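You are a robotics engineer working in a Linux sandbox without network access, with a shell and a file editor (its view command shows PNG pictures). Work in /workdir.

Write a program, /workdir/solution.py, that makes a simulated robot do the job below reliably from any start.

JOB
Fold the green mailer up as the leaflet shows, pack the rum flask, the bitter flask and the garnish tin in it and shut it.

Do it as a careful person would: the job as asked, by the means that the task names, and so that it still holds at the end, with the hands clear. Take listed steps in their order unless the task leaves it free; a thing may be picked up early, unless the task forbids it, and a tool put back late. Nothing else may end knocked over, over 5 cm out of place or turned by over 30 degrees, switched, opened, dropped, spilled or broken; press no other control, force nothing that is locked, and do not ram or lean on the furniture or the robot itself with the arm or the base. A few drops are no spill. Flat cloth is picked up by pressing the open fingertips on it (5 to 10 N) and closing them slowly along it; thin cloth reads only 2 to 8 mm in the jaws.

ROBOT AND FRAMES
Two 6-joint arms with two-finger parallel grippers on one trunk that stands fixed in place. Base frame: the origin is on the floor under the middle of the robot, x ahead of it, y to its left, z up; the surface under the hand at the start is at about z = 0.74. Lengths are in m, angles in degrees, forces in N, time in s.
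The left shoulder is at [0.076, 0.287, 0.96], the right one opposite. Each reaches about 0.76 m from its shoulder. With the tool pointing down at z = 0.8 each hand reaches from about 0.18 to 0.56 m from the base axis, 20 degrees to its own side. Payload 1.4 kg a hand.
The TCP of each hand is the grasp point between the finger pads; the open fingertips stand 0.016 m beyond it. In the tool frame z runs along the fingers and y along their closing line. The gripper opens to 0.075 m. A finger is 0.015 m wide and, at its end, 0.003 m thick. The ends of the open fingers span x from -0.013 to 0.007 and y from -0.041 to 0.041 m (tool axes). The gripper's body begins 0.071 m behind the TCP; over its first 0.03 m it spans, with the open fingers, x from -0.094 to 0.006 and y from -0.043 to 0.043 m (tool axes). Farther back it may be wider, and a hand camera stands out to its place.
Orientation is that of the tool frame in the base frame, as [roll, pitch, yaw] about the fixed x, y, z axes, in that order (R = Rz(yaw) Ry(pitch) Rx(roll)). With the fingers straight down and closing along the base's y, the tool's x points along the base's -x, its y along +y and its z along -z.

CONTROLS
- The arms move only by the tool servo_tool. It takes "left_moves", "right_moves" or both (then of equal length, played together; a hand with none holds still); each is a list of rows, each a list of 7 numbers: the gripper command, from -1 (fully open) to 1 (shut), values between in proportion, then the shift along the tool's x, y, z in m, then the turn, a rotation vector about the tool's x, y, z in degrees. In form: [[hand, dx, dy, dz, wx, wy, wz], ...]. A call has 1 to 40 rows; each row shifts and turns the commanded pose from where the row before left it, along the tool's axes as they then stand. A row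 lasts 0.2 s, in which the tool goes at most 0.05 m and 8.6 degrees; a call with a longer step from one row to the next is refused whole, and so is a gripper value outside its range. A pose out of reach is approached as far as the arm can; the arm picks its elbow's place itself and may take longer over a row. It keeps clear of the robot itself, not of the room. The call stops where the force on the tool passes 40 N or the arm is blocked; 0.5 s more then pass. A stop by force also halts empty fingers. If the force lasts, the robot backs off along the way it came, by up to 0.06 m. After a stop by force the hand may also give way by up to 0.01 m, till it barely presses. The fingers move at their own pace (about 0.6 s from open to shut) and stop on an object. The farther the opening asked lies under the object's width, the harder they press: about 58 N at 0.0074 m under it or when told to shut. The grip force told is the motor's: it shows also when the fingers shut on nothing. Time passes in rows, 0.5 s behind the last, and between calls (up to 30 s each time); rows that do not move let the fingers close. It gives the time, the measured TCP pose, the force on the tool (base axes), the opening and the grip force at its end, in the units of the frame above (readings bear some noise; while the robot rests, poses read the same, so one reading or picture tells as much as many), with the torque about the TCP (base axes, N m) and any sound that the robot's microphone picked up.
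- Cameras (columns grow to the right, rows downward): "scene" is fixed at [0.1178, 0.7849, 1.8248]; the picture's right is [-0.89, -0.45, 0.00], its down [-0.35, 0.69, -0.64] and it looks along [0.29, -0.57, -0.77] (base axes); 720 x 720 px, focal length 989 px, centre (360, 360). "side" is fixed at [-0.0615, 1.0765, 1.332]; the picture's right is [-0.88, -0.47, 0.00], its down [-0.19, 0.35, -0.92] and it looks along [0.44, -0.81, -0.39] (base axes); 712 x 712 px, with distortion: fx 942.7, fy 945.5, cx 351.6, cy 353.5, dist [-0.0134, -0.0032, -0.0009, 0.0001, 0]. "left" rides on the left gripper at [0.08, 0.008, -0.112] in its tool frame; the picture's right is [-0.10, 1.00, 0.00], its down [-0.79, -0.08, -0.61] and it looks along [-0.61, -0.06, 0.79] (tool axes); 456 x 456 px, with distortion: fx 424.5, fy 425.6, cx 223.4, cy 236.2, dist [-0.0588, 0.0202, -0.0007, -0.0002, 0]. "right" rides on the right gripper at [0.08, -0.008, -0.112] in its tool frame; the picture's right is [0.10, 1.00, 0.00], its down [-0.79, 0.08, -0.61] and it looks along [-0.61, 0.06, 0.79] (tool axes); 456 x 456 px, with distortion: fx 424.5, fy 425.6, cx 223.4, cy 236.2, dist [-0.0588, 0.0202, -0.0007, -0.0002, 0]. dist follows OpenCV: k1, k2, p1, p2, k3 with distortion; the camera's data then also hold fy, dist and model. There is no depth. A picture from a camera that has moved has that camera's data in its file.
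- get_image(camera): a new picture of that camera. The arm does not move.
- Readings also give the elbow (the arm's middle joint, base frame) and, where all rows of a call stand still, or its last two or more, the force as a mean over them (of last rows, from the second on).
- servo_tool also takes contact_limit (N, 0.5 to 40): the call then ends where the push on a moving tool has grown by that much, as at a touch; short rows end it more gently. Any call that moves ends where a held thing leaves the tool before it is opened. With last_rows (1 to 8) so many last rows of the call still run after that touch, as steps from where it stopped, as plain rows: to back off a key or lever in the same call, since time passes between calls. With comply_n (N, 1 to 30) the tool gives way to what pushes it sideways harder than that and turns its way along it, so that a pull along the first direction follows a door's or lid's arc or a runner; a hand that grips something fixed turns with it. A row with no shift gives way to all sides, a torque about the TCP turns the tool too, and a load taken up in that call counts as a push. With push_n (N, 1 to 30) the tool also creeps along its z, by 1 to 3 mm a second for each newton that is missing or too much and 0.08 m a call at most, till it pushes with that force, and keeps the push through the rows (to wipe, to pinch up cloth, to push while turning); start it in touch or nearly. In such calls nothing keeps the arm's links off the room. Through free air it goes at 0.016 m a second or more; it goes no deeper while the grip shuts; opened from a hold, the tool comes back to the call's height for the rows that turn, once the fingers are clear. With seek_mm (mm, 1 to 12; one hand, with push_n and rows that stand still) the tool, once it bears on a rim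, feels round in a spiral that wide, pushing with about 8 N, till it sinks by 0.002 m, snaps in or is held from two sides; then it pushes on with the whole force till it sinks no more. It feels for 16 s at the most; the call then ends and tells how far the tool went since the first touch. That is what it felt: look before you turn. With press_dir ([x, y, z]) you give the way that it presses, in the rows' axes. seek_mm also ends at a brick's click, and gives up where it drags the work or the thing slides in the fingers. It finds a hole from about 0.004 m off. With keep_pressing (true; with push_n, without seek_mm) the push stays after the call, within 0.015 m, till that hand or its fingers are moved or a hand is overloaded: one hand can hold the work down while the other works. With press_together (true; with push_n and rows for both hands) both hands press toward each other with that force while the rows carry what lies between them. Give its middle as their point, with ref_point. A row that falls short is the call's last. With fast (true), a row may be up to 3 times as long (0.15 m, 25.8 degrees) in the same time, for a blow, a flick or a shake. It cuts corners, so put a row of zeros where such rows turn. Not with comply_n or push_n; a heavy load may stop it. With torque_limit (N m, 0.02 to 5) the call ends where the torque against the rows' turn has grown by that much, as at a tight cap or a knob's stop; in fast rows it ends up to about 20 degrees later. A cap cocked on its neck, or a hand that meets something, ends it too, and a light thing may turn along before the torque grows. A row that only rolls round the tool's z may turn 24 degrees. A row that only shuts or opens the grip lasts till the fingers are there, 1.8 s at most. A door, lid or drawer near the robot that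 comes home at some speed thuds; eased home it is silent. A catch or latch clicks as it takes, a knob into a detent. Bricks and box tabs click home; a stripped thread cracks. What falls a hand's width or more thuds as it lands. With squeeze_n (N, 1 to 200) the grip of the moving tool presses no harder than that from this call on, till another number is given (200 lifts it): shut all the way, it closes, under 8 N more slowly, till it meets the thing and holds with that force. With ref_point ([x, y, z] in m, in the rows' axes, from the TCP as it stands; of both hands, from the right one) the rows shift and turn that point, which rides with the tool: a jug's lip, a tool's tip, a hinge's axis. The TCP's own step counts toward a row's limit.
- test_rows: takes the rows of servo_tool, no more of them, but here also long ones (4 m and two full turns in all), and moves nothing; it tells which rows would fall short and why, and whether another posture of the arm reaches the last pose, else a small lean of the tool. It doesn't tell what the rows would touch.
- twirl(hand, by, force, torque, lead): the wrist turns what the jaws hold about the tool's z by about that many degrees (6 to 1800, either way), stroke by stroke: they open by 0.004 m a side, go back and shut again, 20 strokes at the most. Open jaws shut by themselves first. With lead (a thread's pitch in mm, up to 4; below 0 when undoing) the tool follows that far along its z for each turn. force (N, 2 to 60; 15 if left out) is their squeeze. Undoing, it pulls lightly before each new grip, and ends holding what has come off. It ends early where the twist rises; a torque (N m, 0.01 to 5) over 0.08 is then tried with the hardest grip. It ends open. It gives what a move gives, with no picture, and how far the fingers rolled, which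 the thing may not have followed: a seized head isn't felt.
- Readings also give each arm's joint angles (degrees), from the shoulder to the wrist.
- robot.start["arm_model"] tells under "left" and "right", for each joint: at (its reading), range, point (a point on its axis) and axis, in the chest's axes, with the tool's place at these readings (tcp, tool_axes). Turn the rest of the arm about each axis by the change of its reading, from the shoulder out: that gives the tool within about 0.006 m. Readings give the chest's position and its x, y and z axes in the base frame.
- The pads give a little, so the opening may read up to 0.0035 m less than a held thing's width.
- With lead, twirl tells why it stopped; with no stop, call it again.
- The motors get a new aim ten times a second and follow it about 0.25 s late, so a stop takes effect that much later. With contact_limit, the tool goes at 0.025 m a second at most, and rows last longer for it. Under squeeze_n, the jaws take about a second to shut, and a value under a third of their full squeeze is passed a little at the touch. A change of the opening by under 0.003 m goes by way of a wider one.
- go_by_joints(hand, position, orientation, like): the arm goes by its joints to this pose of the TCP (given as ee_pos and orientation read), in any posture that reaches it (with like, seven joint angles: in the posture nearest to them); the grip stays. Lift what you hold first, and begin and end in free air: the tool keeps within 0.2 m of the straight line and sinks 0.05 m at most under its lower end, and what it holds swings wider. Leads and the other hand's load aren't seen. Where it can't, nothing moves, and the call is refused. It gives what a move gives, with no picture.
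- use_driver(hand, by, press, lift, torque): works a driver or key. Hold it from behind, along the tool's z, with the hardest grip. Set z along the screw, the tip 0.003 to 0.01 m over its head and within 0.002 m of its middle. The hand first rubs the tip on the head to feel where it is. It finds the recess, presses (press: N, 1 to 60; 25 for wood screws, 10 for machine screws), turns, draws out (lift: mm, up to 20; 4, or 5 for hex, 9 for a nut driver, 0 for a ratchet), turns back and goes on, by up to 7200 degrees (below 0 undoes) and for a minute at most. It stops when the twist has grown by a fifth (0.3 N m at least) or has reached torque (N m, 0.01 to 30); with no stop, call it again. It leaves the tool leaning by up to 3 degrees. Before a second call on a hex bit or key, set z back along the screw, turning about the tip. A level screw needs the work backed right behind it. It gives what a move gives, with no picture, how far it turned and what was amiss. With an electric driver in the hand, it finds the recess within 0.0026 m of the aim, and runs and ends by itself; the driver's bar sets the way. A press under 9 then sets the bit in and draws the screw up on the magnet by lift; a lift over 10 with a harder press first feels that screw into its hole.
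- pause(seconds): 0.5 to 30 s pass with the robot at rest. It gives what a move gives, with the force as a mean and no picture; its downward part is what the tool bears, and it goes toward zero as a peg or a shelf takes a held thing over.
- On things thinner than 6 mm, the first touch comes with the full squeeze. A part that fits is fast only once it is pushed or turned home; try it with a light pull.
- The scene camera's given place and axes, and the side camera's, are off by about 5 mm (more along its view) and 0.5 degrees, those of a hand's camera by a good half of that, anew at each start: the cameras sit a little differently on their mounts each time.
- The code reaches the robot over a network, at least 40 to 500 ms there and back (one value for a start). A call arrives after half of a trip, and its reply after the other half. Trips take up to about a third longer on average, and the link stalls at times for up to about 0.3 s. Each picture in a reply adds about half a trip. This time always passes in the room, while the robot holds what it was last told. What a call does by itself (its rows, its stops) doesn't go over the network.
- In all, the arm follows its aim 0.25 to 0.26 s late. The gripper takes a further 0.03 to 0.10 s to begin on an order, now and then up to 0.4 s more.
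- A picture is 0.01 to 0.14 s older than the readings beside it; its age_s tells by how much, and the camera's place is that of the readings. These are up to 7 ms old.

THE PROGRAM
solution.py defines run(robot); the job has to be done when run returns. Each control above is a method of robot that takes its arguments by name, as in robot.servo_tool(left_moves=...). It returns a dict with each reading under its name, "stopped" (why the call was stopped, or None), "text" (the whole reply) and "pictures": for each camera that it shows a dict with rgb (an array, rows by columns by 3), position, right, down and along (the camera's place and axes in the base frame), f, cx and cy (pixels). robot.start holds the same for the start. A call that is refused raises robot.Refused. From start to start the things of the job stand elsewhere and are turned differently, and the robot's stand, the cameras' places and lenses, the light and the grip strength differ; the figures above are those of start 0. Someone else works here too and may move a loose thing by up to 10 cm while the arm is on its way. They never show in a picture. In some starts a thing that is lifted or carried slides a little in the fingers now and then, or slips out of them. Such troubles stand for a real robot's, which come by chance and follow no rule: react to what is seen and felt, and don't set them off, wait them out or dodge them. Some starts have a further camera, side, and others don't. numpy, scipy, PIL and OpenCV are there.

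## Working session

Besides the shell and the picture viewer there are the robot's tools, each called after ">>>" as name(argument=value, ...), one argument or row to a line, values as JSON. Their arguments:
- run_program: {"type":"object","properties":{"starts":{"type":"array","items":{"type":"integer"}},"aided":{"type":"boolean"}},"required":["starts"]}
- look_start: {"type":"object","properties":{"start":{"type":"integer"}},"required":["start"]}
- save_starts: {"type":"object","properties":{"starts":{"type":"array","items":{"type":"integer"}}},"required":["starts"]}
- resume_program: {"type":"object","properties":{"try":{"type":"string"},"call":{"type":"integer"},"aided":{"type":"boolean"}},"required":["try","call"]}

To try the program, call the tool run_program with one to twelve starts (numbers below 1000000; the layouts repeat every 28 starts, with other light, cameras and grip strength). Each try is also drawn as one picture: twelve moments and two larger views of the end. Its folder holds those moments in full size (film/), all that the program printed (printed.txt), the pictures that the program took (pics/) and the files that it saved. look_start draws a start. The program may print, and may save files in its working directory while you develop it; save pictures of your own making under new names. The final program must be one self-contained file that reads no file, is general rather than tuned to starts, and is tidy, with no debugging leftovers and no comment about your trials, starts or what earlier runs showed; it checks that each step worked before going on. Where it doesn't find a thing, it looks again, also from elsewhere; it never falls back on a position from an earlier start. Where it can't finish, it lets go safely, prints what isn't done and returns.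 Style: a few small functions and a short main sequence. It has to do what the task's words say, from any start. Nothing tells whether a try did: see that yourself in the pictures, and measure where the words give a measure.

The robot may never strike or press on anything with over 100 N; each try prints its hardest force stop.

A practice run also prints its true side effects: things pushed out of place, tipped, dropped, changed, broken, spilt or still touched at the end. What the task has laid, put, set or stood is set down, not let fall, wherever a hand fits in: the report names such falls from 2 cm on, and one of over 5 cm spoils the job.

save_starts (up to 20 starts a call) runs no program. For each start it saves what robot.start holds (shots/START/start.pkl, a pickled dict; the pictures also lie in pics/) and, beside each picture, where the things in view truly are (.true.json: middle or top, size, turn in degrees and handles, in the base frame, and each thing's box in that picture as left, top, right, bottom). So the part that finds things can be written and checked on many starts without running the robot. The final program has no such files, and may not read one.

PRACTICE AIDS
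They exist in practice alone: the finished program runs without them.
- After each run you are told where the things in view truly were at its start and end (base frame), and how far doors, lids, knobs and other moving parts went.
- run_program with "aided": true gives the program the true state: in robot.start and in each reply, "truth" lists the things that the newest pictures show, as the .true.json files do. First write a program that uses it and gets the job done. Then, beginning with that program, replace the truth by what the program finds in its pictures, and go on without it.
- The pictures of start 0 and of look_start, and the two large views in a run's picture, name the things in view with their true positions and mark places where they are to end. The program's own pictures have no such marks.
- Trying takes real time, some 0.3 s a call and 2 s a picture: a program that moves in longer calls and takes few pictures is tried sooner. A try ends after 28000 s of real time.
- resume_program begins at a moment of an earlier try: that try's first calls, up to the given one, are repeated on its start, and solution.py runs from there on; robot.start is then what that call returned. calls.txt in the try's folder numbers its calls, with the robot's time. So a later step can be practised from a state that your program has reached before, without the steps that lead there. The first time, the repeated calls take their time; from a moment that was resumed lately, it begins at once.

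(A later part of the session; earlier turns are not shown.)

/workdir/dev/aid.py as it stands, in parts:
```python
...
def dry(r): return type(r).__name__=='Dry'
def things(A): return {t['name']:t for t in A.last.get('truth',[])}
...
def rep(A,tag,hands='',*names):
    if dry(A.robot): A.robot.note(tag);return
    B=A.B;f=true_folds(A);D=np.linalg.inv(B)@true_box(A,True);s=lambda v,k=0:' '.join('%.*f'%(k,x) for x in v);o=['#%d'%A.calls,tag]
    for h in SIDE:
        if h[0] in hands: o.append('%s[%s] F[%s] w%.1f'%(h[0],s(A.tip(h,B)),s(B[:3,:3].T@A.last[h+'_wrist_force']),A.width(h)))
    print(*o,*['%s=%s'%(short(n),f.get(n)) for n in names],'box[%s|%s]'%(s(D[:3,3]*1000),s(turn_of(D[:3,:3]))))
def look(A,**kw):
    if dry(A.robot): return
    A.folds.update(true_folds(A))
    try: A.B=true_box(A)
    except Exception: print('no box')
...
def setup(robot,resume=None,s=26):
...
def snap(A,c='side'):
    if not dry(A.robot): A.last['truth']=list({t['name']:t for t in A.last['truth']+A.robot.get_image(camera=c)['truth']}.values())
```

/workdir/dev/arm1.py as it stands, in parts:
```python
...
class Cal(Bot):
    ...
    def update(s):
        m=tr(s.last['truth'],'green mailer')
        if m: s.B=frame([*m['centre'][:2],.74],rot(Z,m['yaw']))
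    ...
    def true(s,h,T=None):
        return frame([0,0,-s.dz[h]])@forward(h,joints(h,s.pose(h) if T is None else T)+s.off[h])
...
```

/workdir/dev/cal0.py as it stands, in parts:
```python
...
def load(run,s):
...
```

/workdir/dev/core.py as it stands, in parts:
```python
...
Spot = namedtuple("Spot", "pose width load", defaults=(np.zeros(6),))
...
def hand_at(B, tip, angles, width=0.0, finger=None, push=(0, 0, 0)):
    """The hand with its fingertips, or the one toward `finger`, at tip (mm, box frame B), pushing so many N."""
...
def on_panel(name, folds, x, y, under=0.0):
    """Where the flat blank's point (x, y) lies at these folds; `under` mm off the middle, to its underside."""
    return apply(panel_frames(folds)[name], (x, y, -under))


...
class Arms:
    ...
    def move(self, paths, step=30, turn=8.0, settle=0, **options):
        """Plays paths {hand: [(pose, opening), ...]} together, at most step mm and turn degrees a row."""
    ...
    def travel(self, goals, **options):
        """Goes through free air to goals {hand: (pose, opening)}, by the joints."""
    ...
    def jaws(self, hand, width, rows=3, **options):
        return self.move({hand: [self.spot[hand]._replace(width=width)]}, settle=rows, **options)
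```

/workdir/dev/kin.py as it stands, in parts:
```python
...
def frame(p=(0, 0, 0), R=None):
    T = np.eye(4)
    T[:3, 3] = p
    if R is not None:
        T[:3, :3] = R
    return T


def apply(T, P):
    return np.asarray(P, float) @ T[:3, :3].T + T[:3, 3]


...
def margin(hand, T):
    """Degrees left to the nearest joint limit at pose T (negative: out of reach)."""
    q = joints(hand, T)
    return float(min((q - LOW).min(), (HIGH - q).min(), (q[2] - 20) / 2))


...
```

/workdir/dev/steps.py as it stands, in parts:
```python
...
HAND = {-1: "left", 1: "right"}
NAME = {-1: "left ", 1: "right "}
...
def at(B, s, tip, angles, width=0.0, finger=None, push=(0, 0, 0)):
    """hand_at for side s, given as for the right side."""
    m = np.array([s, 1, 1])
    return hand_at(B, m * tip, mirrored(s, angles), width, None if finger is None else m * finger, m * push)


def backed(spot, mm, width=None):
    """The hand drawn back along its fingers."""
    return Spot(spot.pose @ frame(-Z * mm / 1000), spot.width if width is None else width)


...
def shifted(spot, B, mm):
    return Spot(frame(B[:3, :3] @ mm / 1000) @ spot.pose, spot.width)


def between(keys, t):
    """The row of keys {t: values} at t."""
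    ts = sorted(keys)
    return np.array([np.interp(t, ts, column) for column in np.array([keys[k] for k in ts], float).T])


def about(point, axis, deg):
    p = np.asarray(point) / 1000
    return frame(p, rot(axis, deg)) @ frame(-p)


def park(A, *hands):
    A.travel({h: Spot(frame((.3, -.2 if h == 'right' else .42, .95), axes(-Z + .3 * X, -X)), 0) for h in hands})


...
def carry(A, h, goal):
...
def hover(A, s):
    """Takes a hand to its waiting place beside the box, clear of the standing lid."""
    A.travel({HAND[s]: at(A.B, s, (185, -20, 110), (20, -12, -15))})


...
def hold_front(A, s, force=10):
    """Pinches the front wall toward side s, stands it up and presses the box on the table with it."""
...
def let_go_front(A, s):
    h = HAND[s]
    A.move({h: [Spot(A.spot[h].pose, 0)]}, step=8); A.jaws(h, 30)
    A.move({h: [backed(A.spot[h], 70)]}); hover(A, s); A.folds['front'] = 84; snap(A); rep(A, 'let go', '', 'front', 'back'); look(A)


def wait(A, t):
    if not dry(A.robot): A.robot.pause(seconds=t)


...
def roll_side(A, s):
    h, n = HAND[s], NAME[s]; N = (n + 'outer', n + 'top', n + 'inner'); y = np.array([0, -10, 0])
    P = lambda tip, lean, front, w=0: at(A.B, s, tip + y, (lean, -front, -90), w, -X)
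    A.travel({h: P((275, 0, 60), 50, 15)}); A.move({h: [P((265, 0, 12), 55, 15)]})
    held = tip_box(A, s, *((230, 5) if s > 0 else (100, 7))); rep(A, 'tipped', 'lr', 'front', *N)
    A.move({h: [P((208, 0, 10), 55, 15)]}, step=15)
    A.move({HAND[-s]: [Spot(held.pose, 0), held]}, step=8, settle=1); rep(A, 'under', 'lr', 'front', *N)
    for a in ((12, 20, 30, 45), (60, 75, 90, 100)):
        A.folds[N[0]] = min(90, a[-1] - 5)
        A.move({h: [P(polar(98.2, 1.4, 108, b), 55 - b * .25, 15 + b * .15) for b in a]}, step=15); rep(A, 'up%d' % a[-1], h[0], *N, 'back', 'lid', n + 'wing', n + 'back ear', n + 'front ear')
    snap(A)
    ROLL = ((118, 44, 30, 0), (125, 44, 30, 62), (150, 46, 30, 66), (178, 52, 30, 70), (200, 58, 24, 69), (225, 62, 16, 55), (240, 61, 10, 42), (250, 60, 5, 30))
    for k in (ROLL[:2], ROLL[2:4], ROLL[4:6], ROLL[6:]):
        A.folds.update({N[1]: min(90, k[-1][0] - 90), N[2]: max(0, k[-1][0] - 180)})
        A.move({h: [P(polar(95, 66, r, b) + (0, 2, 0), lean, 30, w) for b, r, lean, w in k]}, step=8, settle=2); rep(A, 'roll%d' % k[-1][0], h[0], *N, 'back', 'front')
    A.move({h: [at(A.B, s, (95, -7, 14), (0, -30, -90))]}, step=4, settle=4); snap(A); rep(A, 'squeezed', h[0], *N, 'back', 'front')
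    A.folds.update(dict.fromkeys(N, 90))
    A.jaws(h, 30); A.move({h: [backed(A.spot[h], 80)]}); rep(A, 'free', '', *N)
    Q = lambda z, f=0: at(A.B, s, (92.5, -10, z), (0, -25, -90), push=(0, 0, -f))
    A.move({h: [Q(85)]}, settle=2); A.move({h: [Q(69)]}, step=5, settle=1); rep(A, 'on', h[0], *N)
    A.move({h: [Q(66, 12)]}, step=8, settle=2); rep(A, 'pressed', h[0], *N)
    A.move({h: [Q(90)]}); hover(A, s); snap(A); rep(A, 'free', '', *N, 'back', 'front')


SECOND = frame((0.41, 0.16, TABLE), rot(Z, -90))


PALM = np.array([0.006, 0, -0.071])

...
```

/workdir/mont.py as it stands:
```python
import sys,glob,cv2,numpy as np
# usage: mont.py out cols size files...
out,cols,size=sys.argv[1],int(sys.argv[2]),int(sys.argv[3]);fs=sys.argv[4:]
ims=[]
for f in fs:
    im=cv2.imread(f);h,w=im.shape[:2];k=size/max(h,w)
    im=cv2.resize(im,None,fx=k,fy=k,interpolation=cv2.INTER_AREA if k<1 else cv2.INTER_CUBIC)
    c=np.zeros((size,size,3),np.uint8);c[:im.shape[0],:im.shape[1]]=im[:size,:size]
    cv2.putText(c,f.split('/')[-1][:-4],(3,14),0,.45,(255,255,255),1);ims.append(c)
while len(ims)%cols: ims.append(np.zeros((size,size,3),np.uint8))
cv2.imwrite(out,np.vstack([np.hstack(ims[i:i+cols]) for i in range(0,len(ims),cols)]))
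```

View /workdir/start0/pics/000_scene.png

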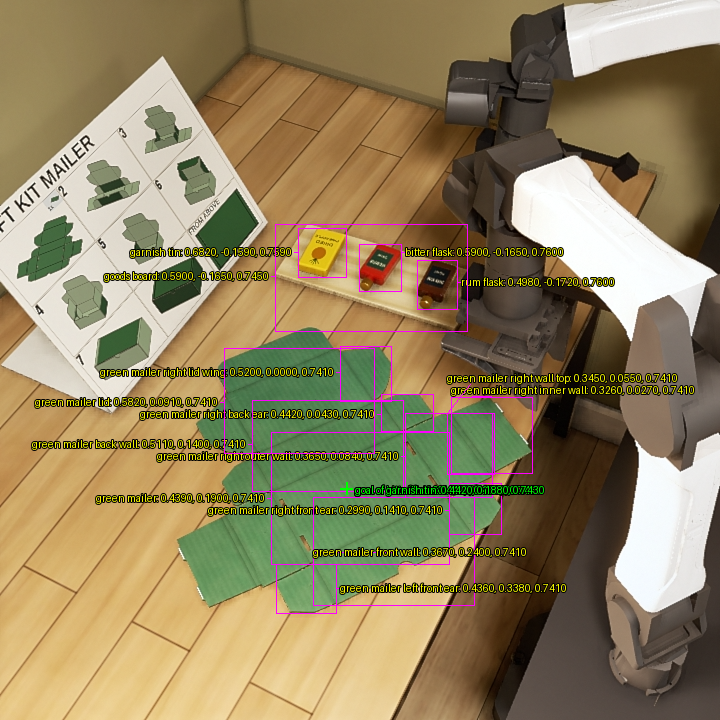

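```bash
cd /workdir; python3 - <<'E'
s=open('dev/steps.py').read()
s=s[:s.index('PALM = np.array')]
s+='''FINAL = frame((0.38, 0.16, TABLE), rot(Z, -60))
GOODS = {"rum flask": 42, "bitter flask": 42, "garnish tin": 48}


def item_frame(A, name):
    if dry(A.robot): return frame(({'r': (.614, -.35, .75), 'b': (.615, -.258, .75), 'g': (.616, -.166, .75)})[name[0]], rot(Z, 89))
    t = things(A)[name]
    return frame((*t['centre'][:2], .75), rot(Z, t['yaw']))


def pack(A, name, x):
    h, w = 'right', GOODS[name]
    I = item_frame(A, name)
    G = lambda F, tip, width, tilt=0: hand_at(F, tip, (tilt, -33, -90), width)
    I = max((I, I @ frame(R=rot(Z, 180))), key=lambda F: margin(h, G(F, (0, 4, 4), 0).pose))
    A.travel({h: G(I, (0, 4, 70), 70)}); A.move({h: [G(I, (0, 4, 30), 70)]}); A.move({h: [G(I, (0, 4, 4), 70)]}, step=10, settle=1)
    A.jaws(h, 0, rows=6, squeeze_n=30); rep(A, 'grasp', 'r')
    A.move({h: [G(I, (0, 4, 30), 0), G(I, (0, 4, 80), 0)]}, step=20); rep(A, 'lifted', 'r')
    tilt = -18 * np.sign(x)
    A.travel({h: G(A.B, (200, -20, 95), 0)}); rep(A, 'way', 'r')
    low = 4 + CARD + w / 2 * np.sin(np.radians(abs(tilt)))
    A.move({h: [G(A.B, (x / 2, 0, 95), 0), G(A.B, (x * .8, 8, 60), 0, tilt), G(A.B, (x, 11, low + 15), 0, tilt)]}, step=25); rep(A, 'over', 'r')
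    A.move({h: [G(A.B, (x, 11, low), 0, tilt)]}, step=6, settle=1); rep(A, 'down', 'r')
    A.jaws(h, w + 7); rep(A, 'open', 'r')
    A.move({h: [G(A.B, (x * .9, 8, 40), w + 7, tilt), G(A.B, (x / 2, -5, 95), w + 7), G(A.B, (200, -20, 100), w + 7)]}); snap(A); rep(A, 'out', 'r'); look(A)
    if not dry(A.robot):
        for n in GOODS:
            if n in things(A): t = things(A)[n]; print('   ', n, (apply(np.linalg.inv(A.B), t['centre']) * 1000).round(), t['yaw'])
'''
open('dev/steps.py','w').write(s)
E
cat > solution.py <<'E'
import sys; sys.path[:0]=['/workdir/dev']
from steps import *
def run(robot):
    A=setup(robot,(47,253));look(A)
    for s in('left ','right '): A.folds.update({s+'outer':90,s+'top':88,s+'inner':92,s+'front ear':90,s+'back ear':90})
    A.move({'right':[Spot(A.spot['right'].pose,0)]},step=8)
    park(A,'left')
    carry(A,'right',FINAL)
    let_go_front(A,1);snap(A,'scene')
    for n,x in zip(GOODS,(-55,55,0)): pack(A,n,x)
    snap(A,'scene')
E
python3 dev/dry.py | awk 'NF>2'; tail -8 runs/047_start26/calls.txt | cut -c1-200; python3 - <<'E'
import json
for t in json.load(open('/workdir/runs/047_start26/pics/314_scene.json')).get('truth',[]): print(t)
import glob
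d=json.load(open('/workdir/shots/26/pics/000_scene.true.json'));
for t in d['things']:
    if 'mailer ' not in t['name']: print(t)
print([ (k,v) for k,v in d.items() if k!='things'])
E
```

```text
  12 let go 
  27 over r/lid:4
  28 down r/lid:3
  30 open r/lid:3
  33 out r/lid:7
  46 over r/lid:2
  47 down r/lid:2
  49 open r/lid:2
  51 out r/lid:6
254 546.9 s servo_tool
255 548.5 s servo_tool
256 549.8 s servo_tool
257 551.3 s servo_tool
258 551.4 s get_image
259 551.7 s get_image
260 552.0 s get_image
261 552.2 s get_image
{'name': 'green mailer', 'centre': [0.434, 0.072, 0.741], 'size': [0.196, 0.113, 0.003], 'yaw': -97.0, 'tilt': 0, 'foot_top_z': [0.74, 0.743], 'box': [313, 404, 464, 555]}
{'name': 'rum flask', 'centre': [0.603, -0.36, 0.76], 'size': [0.042, 0.088, 0.02], 'yaw': 101.0, 'tilt': 0, 'foot_top_z': [0.75, 0.77], 'box': [407, 207, 460, 238]}
{'name': 'bitter flask', 'centre': [0.585, -0.27, 0.76], 'size': [0.042, 0.088, 0.02], 'yaw': 97.0, 'tilt': 0, 'foot_top_z': [0.75, 0.77], 'box': [389, 244, 444, 278]}
{'name': 'garnish tin', 'centre': [0.567, -0.18, 0.759], 'size': [0.048, 0.085, 0.018], 'yaw': 104.0, 'tilt': 0, 'foot_top_z': [0.75, 0.768], 'box': [370, 284, 428, 324]}
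[('time_s', 0.0)]
```

```bash
cd /workdir; sed -i 's/(tilt, -33, -90), width)/(tilt, -36, -90), width)/; s/(x, 11, low/(x, 8, low/g; s/(x \* .8, 8, 60)/(x * .8, 5, 60)/; s/(x \* .9, 8, 40)/(x * .9, 5, 40)/' dev/steps.py; python3 dev/dry.py | awk 'NF>2'
```

```text
  12 let go 
```

>>> resume_program(
  try="047_start26",
  call=253,
  aided=true,
)

```text
start 26: the program ran to its end; ended at 626 s after 43 calls; force stops 0; side effects: none; picture: runs/048_start26/film.png
truly, at the start (base frame, m): green mailer middle [0.434, 0.072, 0.741], turned -97.0 degrees; rum flask middle [0.603, -0.36, 0.76], turned 101.0 degrees; green mailer inside top [0.437, 0.071, 0.743], turned -97.0 degrees; bitter flask middle [0.585, -0.27, 0.76], turned 97.0 degrees; garnish tin middle [0.567, -0.18, 0.759], turned 104.0 degrees; green mailer front wall middle [0.346, 0.082, 0.741], turned to 0.0 degrees (shut 90.0, open 0.0); green mailer right front ear middle [0.334, -0.038, 0.741], turned to -0.0 degrees (shut 90.0, open 0.0); green mailer left front ear middle [0.361, 0.201, 0.741], turned to -0.0 degrees (shut 90.0, open 0.0); green mailer right outer wall middle [0.419, -0.058, 0.741], turned to -0.0 degrees (shut 90.0, open 0.0); green mailer right wall top middle [0.415, -0.092, 0.741], turned to 0.0 degrees (shut 90.0, open 0.0); green mailer right inner wall middle [0.411, -0.126, 0.741], turned to 0.0 degrees (shut 90.0, open 0.0); green mailer left outer wall middle [0.448, 0.201, 0.741], turned to -0.0 degrees (shut 90.0, open 0.0); green mailer back wall middle [0.521, 0.062, 0.741], turned to -0.0 degrees (shut 90.0, open 0.0); green mailer right back ear middle [0.506, -0.057, 0.741], turned to 0.0 degrees (shut 90.0, open 0.0); green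 mailer left wall top middle [0.452, 0.235, 0.741], turned to 0.0 degrees (shut 90.0, open 0.0); green mailer left inner wall middle [0.456, 0.269, 0.741], turned to 0.0 degrees (shut 90.0, open 0.0)
truly, at the end (base frame, m): green mailer middle [0.38, 0.165, 0.741], turned -61.0 degrees; rum flask middle [0.352, 0.219, 0.753], turned 127.0 degrees; green mailer inside top [0.384, 0.167, 0.743], turned -61.0 degrees; bitter flask middle [0.414, 0.114, 0.753], turned 112.0 degrees; garnish tin middle [0.383, 0.167, 0.752], turned 120.0 degrees; green mailer right wall top middle [0.427, 0.082, 0.805], turned to 80.8 degrees (shut 90.0, open 0.0); green mailer right lid wing middle [0.489, 0.1, 0.86], turned to -0.2 degrees (shut 90.0, open 0.0); green mailer right front ear middle [0.396, 0.065, 0.774], turned to 89.7 degrees (shut 90.0, open 0.0); green mailer right outer wall middle [0.429, 0.079, 0.773], turned to 89.6 degrees (shut 90.0, open 0.0); green mailer right inner wall middle [0.425, 0.085, 0.775], turned to 98.5 degrees (shut 90.0, open 0.0); green mailer right back ear middle [0.456, 0.098, 0.773], turned to 89.5 degrees (shut 90.0, open 0.0); green mailer left lid wing middle [0.38, 0.292, 0.86], turned to 1.0 degrees (shut 90.0, open 0.0); green mailer front wall middle [0.328, 0.135, 0.773], turned to 83.0 degrees (shut 90.0, open 0.0); green mailer lid middle [0.435, 0.196, 0.859], turned to 0.6 degrees (shut 90.0, open 0.0); green mailer left wall top middle [0.333, 0.248, 0.806], turned to 69.6 degrees (shut 90.0, open 0.0); green mailer back wall middle [0.431, 0.194, 0.773], turned to 86.8 degrees (shut 90.0, open 0.0)
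truly, parts that move: green mailer front wall turns from 90 (shut) to 0 (open) degrees: 0 at the start, 0 to 87.2 on the way, 83 at the end; green mailer right front ear turns from 90 (shut) to 0 (open) degrees: -0 at the start, -0 to 89.7 on the way, 89.7 at the end; green mailer left front ear turns from 90 (shut) to 0 (open) degrees: -0 at the start, -0 to 90.2 on the way, 89.5 at the end; green mailer right outer wall turns from 90 (shut) to 0 (open) degrees: -0 at the start, -0 to 89.6 on the way, 89.6 at the end; green mailer right wall top turns from 90 (shut) to 0 (open) degrees: 0 at the start, 0 to 80.8 on the way, 80.8 at the end; green mailer right inner wall turns from 90 (shut) to 0 (open) degrees: 0 at the start, 0 to 98.7 on the way, 98.5 at the end; green mailer left outer wall turns from 90 (shut) to 0 (open) degrees: -0 at the start, -0 to 90.4 on the way, 89.8 at the end; green mailer back wall turns from 90 (shut) to 0 (open) degrees: -0 at the start, -0 to 87 on the way, 86.8 at the end
resume left [0.7 1.1 0.9]
resume right [ 7.4 12.  11. ]
#256 carried r[41 -54 45] F[1 -4 2] w2.5 fr=84.1 box[-4 3 2|-2 -0 -0]
#261 let go fr=83.0 bk=86.8 box[-0 -2 0|0 0 -0]
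#266 grasp r[564 -43 14] F[1 0 1] w41.4 box[0 0 -0|0 0 -0]
#267 lifted r[563 -46 86] F[1 3 -4] w41.4 box[0 0 -0|0 0 -0]
#268 way r[199 -20 94] F[-0 3 -3] w41.4 box[-0 0 0|0 0 0]
#269 over r[-54 7 29] F[2 -4 1] w41.4 box[0 0 -1|0 0 -0]
#270 down r[-56 9 17] F[2 -3 4] w41.4 box[0 0 -0|0 0 -0]
#271 open r[-57 10 16] F[1 -1 1] w48.3 box[0 0 -0|0 0 -0]
#273 out r[199 -18 100] F[-1 4 -1] w48.3 box[-0 0 0|0 0 0]
    rum flask [-50.   1.  13.] 131.0
    bitter flask [484.  -4.  20.] 85.0
    garnish tin [404.  42.  19.] 92.0
#277 grasp r[485 2 13] F[-1 -0 2] w41.7 box[-0 0 -0|0 0 -0]
#278 lifted r[485 -1 85] F[-0 -0 -3] w41.7 box[-0 0 -0|0 0 -0]
#279 way r[200 -21 93] F[-1 5 -1] w41.7 box[-0 0 0|0 0 0]
#280 over r[54 8 30] F[-3 5 -1] w41.7 box[-0 0 -1|0 -0 0]
#281 down r[54 9 17] F[2 -5 4] w41.7 box[-0 0 -0|0 -0 0]
#282 open r[54 9 17] F[0 -0 -0] w48.7 box[-0 0 -0|0 -0 0]
#284 out r[199 -19 100] F[-1 4 -1] w48.7 box[-0 0 0|0 0 -0]
    rum flask [-50.   0.  13.] 131.0
    bitter flask [53.  3. 13.] 108.0
    garnish tin [404.  43.  19.] 92.0
#288 grasp r[405 47 14] F[0 -1 1] w47.3 box[-0 -0 -0|1 0 -1]
#289 lifted r[406 47 86] F[-1 -1 -2] w47.3 box[-0 -0 -0|1 0 -1]
#290 way r[201 -19 93] F[-1 4 -1] w47.3 box[-0 0 0|0 0 0]
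#291 over r[-2 8 24] F[-4 4 -0] w47.3 box[0 0 -0|0 -0 -0]
#292 down r[-2 11 11] F[2 -4 3] w47.3 box[0 -0 -1|0 -0 0]
#293 open r[-2 11 12] F[-0 0 1] w55.4 box[0 -0 -1|0 -0 0]
#295 out r[200 -18 101] F[-0 2 -1] w55.4 box[-0 0 0|0 0 0]
    rum flask [-61.   2.  13.] 127.0
    bitter flask [61.  4. 13.] 112.0
    garnish tin [-0.  3. 12.] 120.0
```

```bash
cd /workdir; tail -12 runs/047_start26/printed.txt; python3 mont.py /tmp/m.png 2 700 $(ls runs/048_start26/pics/*_side.png | sed -n '1p;$p'); ls runs/048_start26/pics
```

```text
#238 up100 l[-84 -9 108] F[-4 4 -1] w0.0 louter=90.4 ltop=12.1 linner=10.3 bk=None lid=None lwing=1.0 lbkE=None lfrE=90.2 box[0 2 -0|0 0 0]
#240 roll125 l[-96 -0 92] F[-0 -2 3] w62.2 louter=90.4 ltop=27.1 linner=12.4 bk=None fr=87.0 box[0 2 -0|0 0 0]
#241 roll178 l[-73 1 55] F[-1 2 1] w70.5 louter=90.4 ltop=74.6 linner=10.5 bk=None fr=87.0 box[0 2 -0|0 -0 0]
#242 roll225 l[-76 -0 20] F[-1 1 2] w55.5 louter=90.4 ltop=98.7 linner=31.1 bk=None fr=87.0 box[0 2 -0|0 -0 0]
#243 roll250 l[-87 -1 13] F[-0 0 0] w30.0 louter=90.3 ltop=98.6 linner=58.8 bk=None fr=87.1 box[0 2 -0|0 0 0]
#245 squeezed l[-96 -3 16] F[-1 -1 -4] w8.7 louter=89.9 ltop=72.4 linner=107.8 bk=None fr=87.1 box[-1 1 -0|1 0 1]
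#247 free louter=89.7 ltop=77.7 linner=101.5 box[-1 1 -0|0 -0 1]
#249 on l[-93 -11 71] F[1 1 1] w0.1 louter=89.6 ltop=78.2 linner=101.0 box[-1 1 -0|0 -0 1]
  HEARD heard: click, click
#250 pressed l[-94 -15 65] F[-1 -2 12] w0.1 louter=89.6 ltop=83.6 linner=95.7 box[-1 1 -0|0 -0 1]
#253 free louter=89.6 ltop=83.6 linner=None bk=86.9 fr=87.1 box[-1 1 -0|0 0 1]
#258 let go fr=None bk=None box[-1 1 -0|-0 -0 0]
310_side.json
310_side.png
318_side.json
318_side.png
319_scene.json
319_scene.png
330_side.json
330_side.png
342_side.json
342_side.png
354_side.json
354_side.png
355_scene.json
355_scene.png
```

View /tmp/m.png

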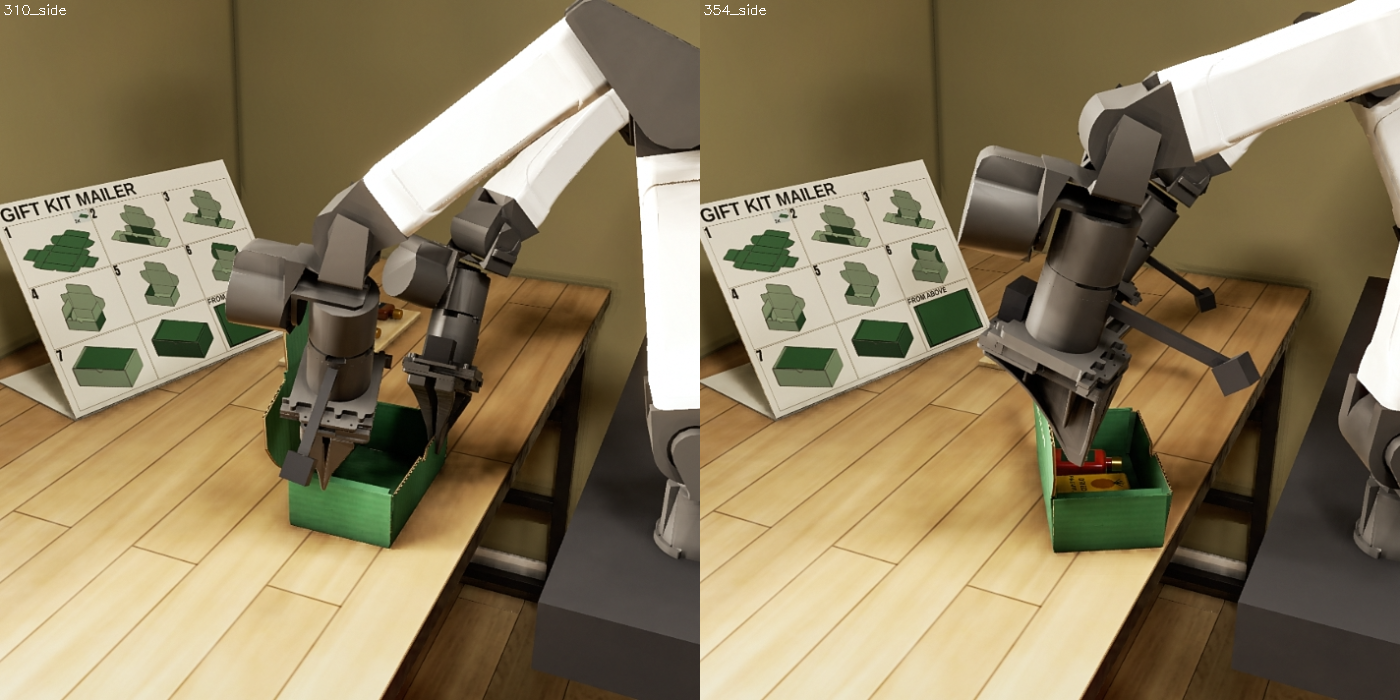

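```bash
cd /workdir; ls runs/048_start26/ runs/048_start26/pics; python3 -c "
import json
d=json.load(open('runs/048_start26/pics/310_side.json'));print(d.keys())"; diff <(cut -d' ' -f1-2 runs/047_start26/calls.txt | head -253) <(cut -d' ' -f1-2 runs/048_start26/calls.txt| head -253) | head; head -5 runs/048_start26/calls.txt; head -5 runs/048_start26/printed.txt
```

```text
runs/048_start26/:
calls.txt
film
film.png
pics
printed.txt
solution.py
state.pkl

runs/048_start26/pics:
310_side.json
310_side.png
318_side.json
318_side.png
319_scene.json
319_scene.png
330_side.json
330_side.png
342_side.json
342_side.png
354_side.json
354_side.png
355_scene.json
355_scene.png
dict_keys(['position', 'right', 'down', 'along', 'f', 'cx', 'cy', 'fy', 'dist', 'model', 'age_s'])
243c243
< 243 528.8
---
> 243 528.7
245,253c245,253
< 245 530.8
< 246 533.0
< 247 534.3
< 248 535.8
< 249 537.5
1 3.5 s servo_tool
2 8.4 s servo_tool
3 9.4 s servo_tool
4 10.9 s servo_tool
5 12.4 s servo_tool
resume left [0.7 1.1 0.9]
resume right [ 7.4 12.  11. ]
#256 carried r[41 -54 45] F[1 -4 2] w2.5 fr=84.1 box[-4 3 2|-2 -0 -0]
#261 let go fr=83.0 bk=86.8 box[-0 -2 0|0 0 -0]
#266 grasp r[564 -43 14] F[1 0 1] w41.4 box[0 0 -0|0 0 -0]
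```

```bash
cd /workdir; python3 - <<'E'
s=open('dev/steps.py').read()
old=s[s.index("    Q = lambda z, f=0: at(A.B, s, (92.5"):s.index("SECOND = frame")]
new='''    latch(A, s)


def latch(A, s):
    h, n = HAND[s], NAME[s]; N = (n + 'outer', n + 'top', n + 'inner')
    for x, f in ((92.5, 12), (90, 18), (95, 18)):
        Q = lambda z, f=0: at(A.B, s, (x, -6, z), (0, -25, -90), push=(0, 0, -f))
        A.move({h: [Q(85)]}, settle=2); A.move({h: [Q(69)]}, step=5, settle=1); rep(A, 'on', h[0], *N)
        A.move({h: [Q(66, f)]}, step=8, settle=2); clicks = A.last['text'].count('click'); rep(A, 'pressed', h[0], *N)
        A.move({h: [Q(90)]})
        if clicks or dry(A.robot): break
    hover(A, s); snap(A); rep(A, 'free', '', *N, 'back', 'front')


'''
s=s.replace(old,new)
s=s.replace("G = lambda F, tip, width, tilt=0: hand_at(F, tip, (tilt, -36, -90), width)","G = lambda F, tip, width, tilt=0: hand_at(F @ about(tip, Y, tilt), tip, (0, -36, -90), width)")
s=s.replace("tilt = -18 * np.sign(x)","tilt = -15 * np.sign(x)")
open('dev/steps.py','w').write(s)
E
cat > solution.py <<'E'
import sys; sys.path[:0]=['/workdir/dev']
from steps import *
def run(robot):
    A=setup(robot,(47,253));look(A)
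    for s in('left ','right '): A.folds.update({s+'outer':90,s+'top':88,s+'inner':92,s+'front ear':90,s+'back ear':90})
    N=('left outer','left top','left inner')
    snap(A,'left');snap(A,'right');rep(A,'start','lr',*N)
    A.travel({'left':at(A.B,-1,(92,-6,100),(0,-25,-90))})
    latch(A,-1)
    A.move({'right':[Spot(A.spot['right'].pose,0)]},step=8)
    park(A,'left')
    carry(A,'right',FINAL)
    let_go_front(A,1);snap(A,'scene')
    for n,x in zip(GOODS,(-55,55,0)): pack(A,n,x)
    snap(A,'scene');rep(A,'end','',*N)
E
python3 dev/dry.py | awk 'NF>2'; sed -i "s/    if not dry(A.robot):\n        for n in GOODS//" dev/steps.py
```

```text
  26 let go 
```

>>> resume_program(
  try="047_start26",
  call=253,
  aided=true,
)

```text
start 26: the program crashed; ended at 610 s after 37 calls; force stops 0; side effects: none; picture: runs/049_start26/film.png
truly, at the start (base frame, m): green mailer middle [0.434, 0.072, 0.741], turned -97.0 degrees; rum flask middle [0.603, -0.36, 0.76], turned 101.0 degrees; green mailer inside top [0.437, 0.071, 0.743], turned -97.0 degrees; bitter flask middle [0.585, -0.27, 0.76], turned 97.0 degrees; garnish tin middle [0.567, -0.18, 0.759], turned 104.0 degrees; green mailer front wall middle [0.346, 0.082, 0.741], turned to 0.0 degrees (shut 90.0, open 0.0); green mailer right front ear middle [0.334, -0.038, 0.741], turned to -0.0 degrees (shut 90.0, open 0.0); green mailer left front ear middle [0.361, 0.201, 0.741], turned to -0.0 degrees (shut 90.0, open 0.0); green mailer right outer wall middle [0.419, -0.058, 0.741], turned to -0.0 degrees (shut 90.0, open 0.0); green mailer right wall top middle [0.415, -0.092, 0.741], turned to 0.0 degrees (shut 90.0, open 0.0); green mailer right inner wall middle [0.411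, -0.126, 0.741], turned to 0.0 degrees (shut 90.0, open 0.0); green mailer left outer wall middle [0.448, 0.201, 0.741], turned to -0.0 degrees (shut 90.0, open 0.0); green mailer back wall middle [0.521, 0.062, 0.741], turned to -0.0 degrees (shut 90.0, open 0.0); green mailer right back ear middle [0.506, -0.057, 0.741], turned to 0.0 degrees (shut 90.0, open 0.0); green mailer left wall top middle [0.452, 0.235, 0.741], turned to 0.0 degrees (shut 90.0, open 0.0); green mailer left inner wall middle [0.456, 0.269, 0.741], turned to 0.0 degrees (shut 90.0, open 0.0)
truly, at the end (base frame, m): green mailer middle [0.381, 0.163, 0.741], turned -61.0 degrees; rum flask middle [0.358, 0.21, 0.753], turned 119.0 degrees; green mailer inside top [0.384, 0.165, 0.743], turned -61.0 degrees; bitter flask middle [0.615, -0.258, 0.76], turned 85.0 degrees; garnish tin middle [0.616, -0.166, 0.759], turned 92.0 degrees; green mailer right wall top middle [0.427, 0.08, 0.805], turned to 80.8 degrees (shut 90.0, open 0.0); green mailer right lid wing middle [0.489, 0.097, 0.86], turned to -0.2 degrees (shut 90.0, open 0.0); green mailer right front ear middle [0.396, 0.063, 0.774], turned to 89.6 degrees (shut 90.0, open 0.0); green mailer right outer wall middle [0.429, 0.077, 0.773], turned to 89.6 degrees (shut 90.0, open 0.0); green mailer right inner wall middle [0.425, 0.083, 0.775], turned to 98.5 degrees (shut 90.0, open 0.0); green mailer right back ear middle [0.456, 0.096, 0.773], turned to 89.5 degrees (shut 90.0, open 0.0); green mailer left lid wing middle [0.382, 0.29, 0.86], turned to 1.0 degrees (shut 90.0, open 0.0); green mailer front wall middle [0.328, 0.134, 0.773], turned to 83.1 degrees (shut 90.0, open 0.0); green mailer lid middle [0.436, 0.194, 0.859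], turned to 0.6 degrees (shut 90.0, open 0.0); green mailer left wall top middle [0.335, 0.247, 0.806], turned to 69.7 degrees (shut 90.0, open 0.0); green mailer back wall middle [0.432, 0.192, 0.773], turned to 86.8 degrees (shut 90.0, open 0.0)
truly, parts that move: green mailer front wall turns from 90 (shut) to 0 (open) degrees: 0 at the start, 0 to 87.1 on the way, 83.1 at the end; green mailer right front ear turns from 90 (shut) to 0 (open) degrees: -0 at the start, -0 to 89.6 on the way, 89.6 at the end; green mailer left front ear turns from 90 (shut) to 0 (open) degrees: -0 at the start, -0 to 89.5 on the way, 89.5 at the end; green mailer right outer wall turns from 90 (shut) to 0 (open) degrees: -0 at the start, -0 to 89.6 on the way, 89.6 at the end; green mailer right wall top turns from 90 (shut) to 0 (open) degrees: 0 at the start, 0 to 80.8 on the way, 80.8 at the end; green mailer right inner wall turns from 90 (shut) to 0 (open) degrees: 0 at the start, 0 to 98.5 on the way, 98.5 at the end; green mailer left outer wall turns from 90 (shut) to 0 (open) degrees: -0 at the start, -0 to 89.8 on the way, 89.7 at the end; green mailer back wall turns from 90 (shut) to 0 (open) degrees: -0 at the start, -0 to 86.8 on the way, 86.8 at the end
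resume left [0.7 1.1 0.9]
resume right [ 7.4 12.  11. ]
#255 start l[-186 -19 111] F[1 1 -0] w0.0 r[44 -57 39] F[1 -1 9] w2.5 louter=89.8 ltop=69.5 linner=None box[-0 0 -0|0 0 -0]
#258 on l[-93 -6 71] F[-0 -0 0] w0.0 louter=89.8 ltop=69.6 linner=108.5 box[-0 -0 -0|0 0 -0]
#259 pressed l[-94 -10 66] F[0 -1 17] w0.0 louter=89.8 ltop=70.1 linner=107.8 box[-0 0 -0|0 0 -0]
#262 on l[-90 -7 71] F[-1 -1 1] w0.0 louter=89.8 ltop=69.7 linner=108.1 box[-0 -0 -0|0 0 -0]
#263 pressed l[-92 -14 63] F[-0 -4 21] w0.0 louter=89.8 ltop=69.8 linner=107.9 box[-0 -0 -0|0 0 -0]
#266 on l[-97 -6 71] F[-0 -0 2] w0.0 louter=89.8 ltop=69.6 linner=108.0 box[-0 -0 -0|0 0 -0]
#267 pressed l[-97 -12 65] F[-1 -2 21] w0.0 louter=89.7 ltop=70.4 linner=107.2 box[-0 0 -0|0 0 -0]
#270 free louter=89.7 ltop=69.8 linner=None bk=86.8 fr=87.1 box[-0 0 -0|0 0 -0]
#273 carried r[42 -55 44] F[0 -5 2] w2.5 fr=84.5 box[-3 2 2|-2 -0 -1]
#278 let go fr=83.1 bk=86.8 box[0 -1 0|0 0 -0]
#283 grasp r[563 -39 12] F[1 -0 1] w41.6 box[0 0 -0|0 0 -0]
#284 lifted r[562 -41 85] F[-3 -5 -1] w41.6 box[0 0 -0|0 0 -0]
#285 way r[200 -21 93] F[-1 5 -0] w41.6 box[-0 0 0|0 0 -0]
#286 over r[-54 8 27] F[4 -6 1] w41.6 box[0 0 -0|0 0 -0]
#287 down r[-56 12 17] F[0 -1 2] w41.6 box[-0 0 -0|0 0 -0]
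#288 open r[-57 12 17] F[1 -1 2] w48.8 box[0 1 -0|0 0 -0]
#290 out r[200 -19 100] F[-0 2 1] w48.8 box[-0 0 0|0 0 0]
    rum flask [-52.   2.  13.] 119.0
    garnish tin [402.  46.  19.] 92.0
Traceback (most recent call last):
  File "solution.py", line 14, in run
    for n,x in zip(GOODS,(-55,55,0)): pack(A,n,x)
                                      ~~~~^^^^^^^
  File "/workdir/dev/steps.py", line 306, in pack
    I = item_frame(A, name)
  File "/workdir/dev/steps.py", line 300, in item_frame
    t = things(A)[name]
        ~~~~~~~~~^^^^^^
KeyError: 'bitter flask'
```

```bash
cd /workdir; cat > solution.py <<'E'
import sys; sys.path[:0]=['/workdir/dev']
from steps import *
def run(robot):
    A=setup(robot,(47,253));look(A)
    N=('left outer','left top','left inner');h='left';s=-1
    S=lambda z,w,x=95:at(A.B,s,(x,-7+(z-14)*-.4,z),(0,-30,-90),w)
    A.travel({h:S(95,30)});A.move({h:[S(50,30)]});A.move({h:[S(16,30)]},step=10,settle=1);rep(A,'down','l',*N)
    A.jaws(h,0,rows=6,squeeze_n=6);rep(A,'sq6','l',*N)
    A.move({h:[S(11,0)]},step=2,settle=2);rep(A,'sq6 down','l',*N)
    A.jaws(h,0,rows=4,squeeze_n=15);rep(A,'sq15','l',*N)
    A.jaws(h,0,rows=4,squeeze_n=200);rep(A,'sq200','l',*N)
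    A.jaws(h,0,rows=4,squeeze_n=6);rep(A,'sq6','l',*N)
    A.move({h:[S(7,0)]},step=2,settle=2);rep(A,'sq6 down','l',*N)
    A.jaws(h,30);rep(A,'open','l',*N)
    A.move({h:[S(90,30)]});latch(A,s)
E
python3 dev/dry.py | awk 'NF>2'
```

```text
   7 down l/left front ear:8 l/left outer:5 l/left top:5 l/left inner:6
   9 sq6 l/left front ear:8 l/left outer:5 l/left top:5 l/left inner:6
  11 sq6 down l/left front ear:4 l/left outer:1 l/left top:1 l/left inner:2
  12 sq15 l/left front ear:4 l/left outer:1 l/left top:1 l/left inner:2
  14 sq200 l/left front ear:4 l/left outer:1 l/left top:1 l/left inner:2
  16 sq6 l/left front ear:4 l/left outer:1 l/left top:1 l/left inner:2
  17 sq6 down l/left front ear:2 l/left outer:0 l/left top:1 l/left inner:2
  19 open l/left front ear:2 l/left outer:0 l/left top:1 l/left inner:2
```

>>> resume_program(
  try="047_start26",
  call=253,
  aided=true,
)

```text
start 26: the program ran to its end; ended at 591 s after 25 calls; force stops 0; side effects: gift box front is still touched; picture: runs/050_start26/film.png
truly, at the start (base frame, m): green mailer middle [0.434, 0.072, 0.741], turned -97.0 degrees; rum flask middle [0.603, -0.36, 0.76], turned 101.0 degrees; green mailer inside top [0.437, 0.071, 0.743], turned -97.0 degrees; bitter flask middle [0.585, -0.27, 0.76], turned 97.0 degrees; garnish tin middle [0.567, -0.18, 0.759], turned 104.0 degrees; green mailer front wall middle [0.346, 0.082, 0.741], turned to 0.0 degrees (shut 90.0, open 0.0); green mailer right front ear middle [0.334, -0.038, 0.741], turned to -0.0 degrees (shut 90.0, open 0.0); green mailer left front ear middle [0.361, 0.201, 0.741], turned to -0.0 degrees (shut 90.0, open 0.0); green mailer right outer wall middle [0.419, -0.058, 0.741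], turned to -0.0 degrees (shut 90.0, open 0.0); green mailer right wall top middle [0.415, -0.092, 0.741], turned to 0.0 degrees (shut 90.0, open 0.0); green mailer right inner wall middle [0.411, -0.126, 0.741], turned to 0.0 degrees (shut 90.0, open 0.0); green mailer left outer wall middle [0.448, 0.201, 0.741], turned to -0.0 degrees (shut 90.0, open 0.0); green mailer back wall middle [0.521, 0.062, 0.741], turned to -0.0 degrees (shut 90.0, open 0.0); green mailer right back ear middle [0.506, -0.057, 0.741], turned to 0.0 degrees (shut 90.0, open 0.0); green mailer left wall top middle [0.452, 0.235, 0.741], turned to 0.0 degrees (shut 90.0, open 0.0); green mailer left inner wall middle [0.456, 0.269, 0.741], turned to 0.0 degrees (shut 90.0, open 0.0)
truly, at the end (base frame, m): green mailer middle [0.411, 0.16, 0.741], turned -89.0 degrees; rum flask middle [0.614, -0.35, 0.76], turned 89.0 degrees; green mailer inside top [0.415, 0.16, 0.743], turned -89.0 degrees; bitter flask middle [0.615, -0.258, 0.76], turned 85.0 degrees; garnish tin middle [0.616, -0.166, 0.759], turned 92.0 degrees; green mailer right front ear middle [0.38, 0.064, 0.773], turned to 89.5 degrees (shut 90.0, open 0.0); green mailer front wall middle [0.353, 0.158, 0.773], turned to 86.9 degrees (shut 90.0, open 0.0); green mailer right inner wall middle [0.413, 0.068, 0.775], turned to 98.4 degrees (shut 90.0, open 0.0); green mailer right wall top middle [0.413, 0.065, 0.805], turned to 80.8 degrees (shut 90.0, open 0.0); green mailer right outer wall middle [0.413, 0.061, 0.773], turned to 89.6 degrees (shut 90.0, open 0.0); green mailer right back ear middle [0.446, 0.066, 0.773], turned to 89.5 degrees (shut 90.0, open 0.0); green mailer left wall top middle [0.408, 0.255, 0.804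], turned to 91.2 degrees (shut 90.0, open 0.0); green mailer left lid wing middle [0.471, 0.272, 0.86], turned to 0.9 degrees (shut 90.0, open 0.0); green mailer back wall middle [0.469, 0.161, 0.773], turned to 86.7 degrees (shut 90.0, open 0.0); green mailer left outer wall middle [0.408, 0.258, 0.773], turned to 89.5 degrees (shut 90.0, open 0.0); green mailer left front ear middle [0.375, 0.254, 0.773], turned to 89.5 degrees (shut 90.0, open 0.0)
truly, parts that move: green mailer front wall turns from 90 (shut) to 0 (open) degrees: 0 at the start, 0 to 87.1 on the way, 86.9 at the end; green mailer right front ear turns from 90 (shut) to 0 (open) degrees: -0 at the start, -0 to 89.5 on the way, 89.5 at the end; green mailer left front ear turns from 90 (shut) to 0 (open) degrees: -0 at the start, -0 to 90 on the way, 89.5 at the end; green mailer right outer wall turns from 90 (shut) to 0 (open) degrees: -0 at the start, -0 to 89.6 on the way, 89.6 at the end; green mailer right wall top turns from 90 (shut) to 0 (open) degrees: 0 at the start, 0 to 80.8 on the way, 80.8 at the end; green mailer right inner wall turns from 90 (shut) to 0 (open) degrees: 0 at the start, 0 to 98.5 on the way, 98.4 at the end; green mailer left outer wall turns from 90 (shut) to 0 (open) degrees: -0 at the start, -0 to 90.4 on the way, 89.5 at the end; green mailer back wall turns from 90 (shut) to 0 (open) degrees: -0 at the start, -0 to 86.8 on the way, 86.7 at the end
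resume left [0.7 1.1 0.9]
resume right [ 7.4 12.  11. ]
#256 down l[-97 -8 18] F[0 -1 1] w29.8 louter=89.8 ltop=69.6 linner=108.5 box[-0 -0 -0|0 0 -0]
#257 sq6 l[-96 -8 17] F[-1 -2 0] w9.2 louter=89.9 ltop=70.9 linner=109.1 box[-0 0 -0|0 0 -0]
  HEARD heard: click, click
#258 sq6 down l[-97 -7 14] F[-0 -1 9] w9.4 louter=89.7 ltop=80.5 linner=99.8 box[-0 0 -0|0 -0 -0]
#259 sq15 l[-97 -7 13] F[-1 -5 8] w9.0 louter=89.7 ltop=80.5 linner=99.9 box[-0 0 -0|0 -0 -0]
#260 sq200 l[-97 -7 13] F[-0 -3 8] w8.7 louter=89.7 ltop=80.5 linner=99.9 box[-0 0 -0|1 -0 -0]
#261 sq6 l[-97 -7 13] F[0 -3 9] w9.0 louter=89.7 ltop=80.5 linner=99.8 box[-0 0 -0|1 -0 -0]
#262 sq6 down l[-97 -5 10] F[-1 -4 7] w9.1 louter=89.7 ltop=81.0 linner=99.3 box[-0 0 -0|1 -0 -0]
#263 open l[-97 -5 10] F[1 -0 1] w30.4 louter=89.6 ltop=80.9 linner=98.4 box[-0 0 -0|1 -0 -0]
#266 on l[-94 -7 71] F[0 0 1] w0.1 louter=89.6 ltop=80.9 linner=98.4 box[-0 0 -0|1 -0 -0]
#267 pressed l[-93 -13 64] F[-0 -3 13] w0.1 louter=90.4 ltop=85.9 linner=94.5 box[-0 0 -0|1 -0 -0]
#270 on l[-90 -6 72] F[-0 -1 1] w0.1 louter=89.5 ltop=84.9 linner=94.4 box[-0 0 -0|0 -0 -0]
#271 pressed l[-92 -16 62] F[0 -3 12] w0.1 louter=90.4 ltop=92.3 linner=88.1 box[-0 0 -0|0 -0 -0]
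#274 on l[-96 -7 70] F[-1 -3 0] w0.1 louter=89.5 ltop=91.2 linner=88.1 box[-0 0 -0|0 -0 -0]
#275 pressed l[-96 -15 63] F[-1 -1 20] w0.1 louter=90.4 ltop=91.2 linner=88.1 box[-0 0 -0|0 -0 -0]
#278 free louter=89.5 ltop=91.2 linner=None bk=86.7 fr=86.9 box[-0 0 -0|0 0 -0]
```

```bash
cd /workdir; python3 - <<'E'
s=open('dev/steps.py').read()
old=s[s.index("    A.move({h: [at(A.B, s, (95, -7, 14)"):s.index("SECOND = frame")]
new='''    latch(A, s)


def latch(A, s):
    h, n = HAND[s], NAME[s]; N = (n + 'outer', n + 'top', n + 'inner')
    S = lambda z, w=0: at(A.B, s, (95, -7, z), (0, -30, -90), w)
    for _ in range(3):
        A.move({h: [S(16)]}, step=4, settle=4, squeeze_n=200); text = A.last['text']; rep(A, 'squeezed', h[0], *N, 'back', 'front')
        A.folds.update(dict.fromkeys(N, 90))
        A.jaws(h, 0, squeeze_n=7); text += A.last['text']
        A.move({h: [S(10)]}, step=2, settle=2); text += A.last['text']; rep(A, 'dragged', h[0], *N)
        A.jaws(h, 30); text += A.last['text']
        if 'click' in text or dry(A.robot): break
    A.move({h: [backed(A.spot[h], 85)]}, squeeze_n=200); rep(A, 'free', '', *N)
    Q = lambda z, f=0: at(A.B, s, (90.5, -6, z), (0, -20, -45), push=(0, 0, -f))
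    A.move({h: [Q(85)]}, settle=2); A.move({h: [Q(69)]}, step=5, settle=1); rep(A, 'on', h[0], *N)
    A.move({h: [Q(65, 18)]}, step=8, settle=2); rep(A, 'pressed', h[0], *N)
    A.move({h: [Q(90)]}); hover(A, s); snap(A); rep(A, 'free', '', *N, 'back', 'front')


'''
s=s.replace(old,new)
s+='''

WINGS = {1: {0: (55, -20, -30), 30: (55, -20, -30), 60: (55, -50, -60), 145: (55, -50, -60), 170: (55, -65, -60)},
         -1: {0: (-55, 10, -195), 30: (-70, -5, -165), 60: (-70, -20, -150), 120: (-70, -20, -150), 145: (-55, -35, -150), 170: (-40, -50, -150)}}
GIVE = {-10: (87, 0), 0: (88, 0), 15: (92, 6), 45: (92, 6), 90: (90, 0), 120: (85, -3), 170: (83, -10)}


def fold_wing(A, s, end=168):
    h, wing = HAND[s], NAME[s] + 'wing'
    def behind(a, off=0, give=True):
        back, lid = between(GIVE, a) if give else (87, 0)
        return hand_at(A.B, on_panel(wing, {'back': back, 'lid': lid, wing: a}, s * 130, 178, 4 + off), between(WINGS[s], a))
    out = shifted(behind(-10, 8), A.B, (45 * s, 0, 0))
    A.travel({h: shifted(out, A.B, (20 * s, -40, 20))}); A.move({h: [out, behind(-10, 8)]}, step=20); rep(A, 'behind', h[0], wing, 'back', 'lid')
    for a in ((0, 15, 30), (45, 60), (75, 90), (105, 120), (135, 150, 160, end)):
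        A.folds[wing] = min(a[-1], 163); A.folds['back'], A.folds['lid'] = between(GIVE, a[-1])
        A.move({h: [behind(b) for b in a]}, step=10, settle=1); rep(A, 'fold%d' % a[-1], h[0], wing, 'back', 'lid')
    snap(A); wait(A, 4); rep(A, 'held', h[0], wing, 'back', 'lid')
    A.folds.update({wing: 92, 'back': 85, 'lid': 0})
    A.move({h: [behind(b, 0, False) for b in (150, 130, 110, 90, 75)]}, step=15)
    A.move({h: [shifted(A.spot[h], A.B, (50 * s, -10, 10))]}); hover(A, s); snap(A); rep(A, 'rest', '', wing, 'back', 'lid'); look(A)
'''
s=s.replace('''    t = things(A)[name]
''','''    snap(A, 'right'); t = things(A).get(name) or {'rum flask': dict(centre=(.614, -.35), yaw=89), 'bitter flask': dict(centre=(.615, -.258), yaw=85), 'garnish tin': dict(centre=(.616, -.166), yaw=92)}[name]
''')
open('dev/steps.py','w').write(s)
E
cat > solution.py <<'E'
import sys; sys.path[:0]=['/workdir/dev']
from steps import *
def run(robot):
    A=setup(robot,(50,278));look(A)
    for s in('left ','right '): A.folds.update({s+'outer':90,s+'top':88,s+'inner':92,s+'front ear':90,s+'back ear':90})
    A.move({'right':[Spot(A.spot['right'].pose,0)]},step=8)
    park(A,'left')
    carry(A,'right',FINAL)
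    let_go_front(A,1);snap(A,'scene')
    for n,x in zip(GOODS,(-55,55,0)): pack(A,n,x)
    snap(A,'scene');hover(A,1);hover(A,-1)
    hold_front(A,-1,6);fold_wing(A,1);let_go_front(A,-1)
    hold_front(A,1,6);fold_wing(A,-1);let_go_front(A,1)
E
python3 dev/dry.py | awk 'NF>2'
```

```text
  12 let go 
  86 behind rjoint:3
  89 fold30 rjoint:6
 101 rest r/right wing:6
 106 let go 
 118 behind ljoint:4
 133 rest l/left wing:5
 138 let go 
```

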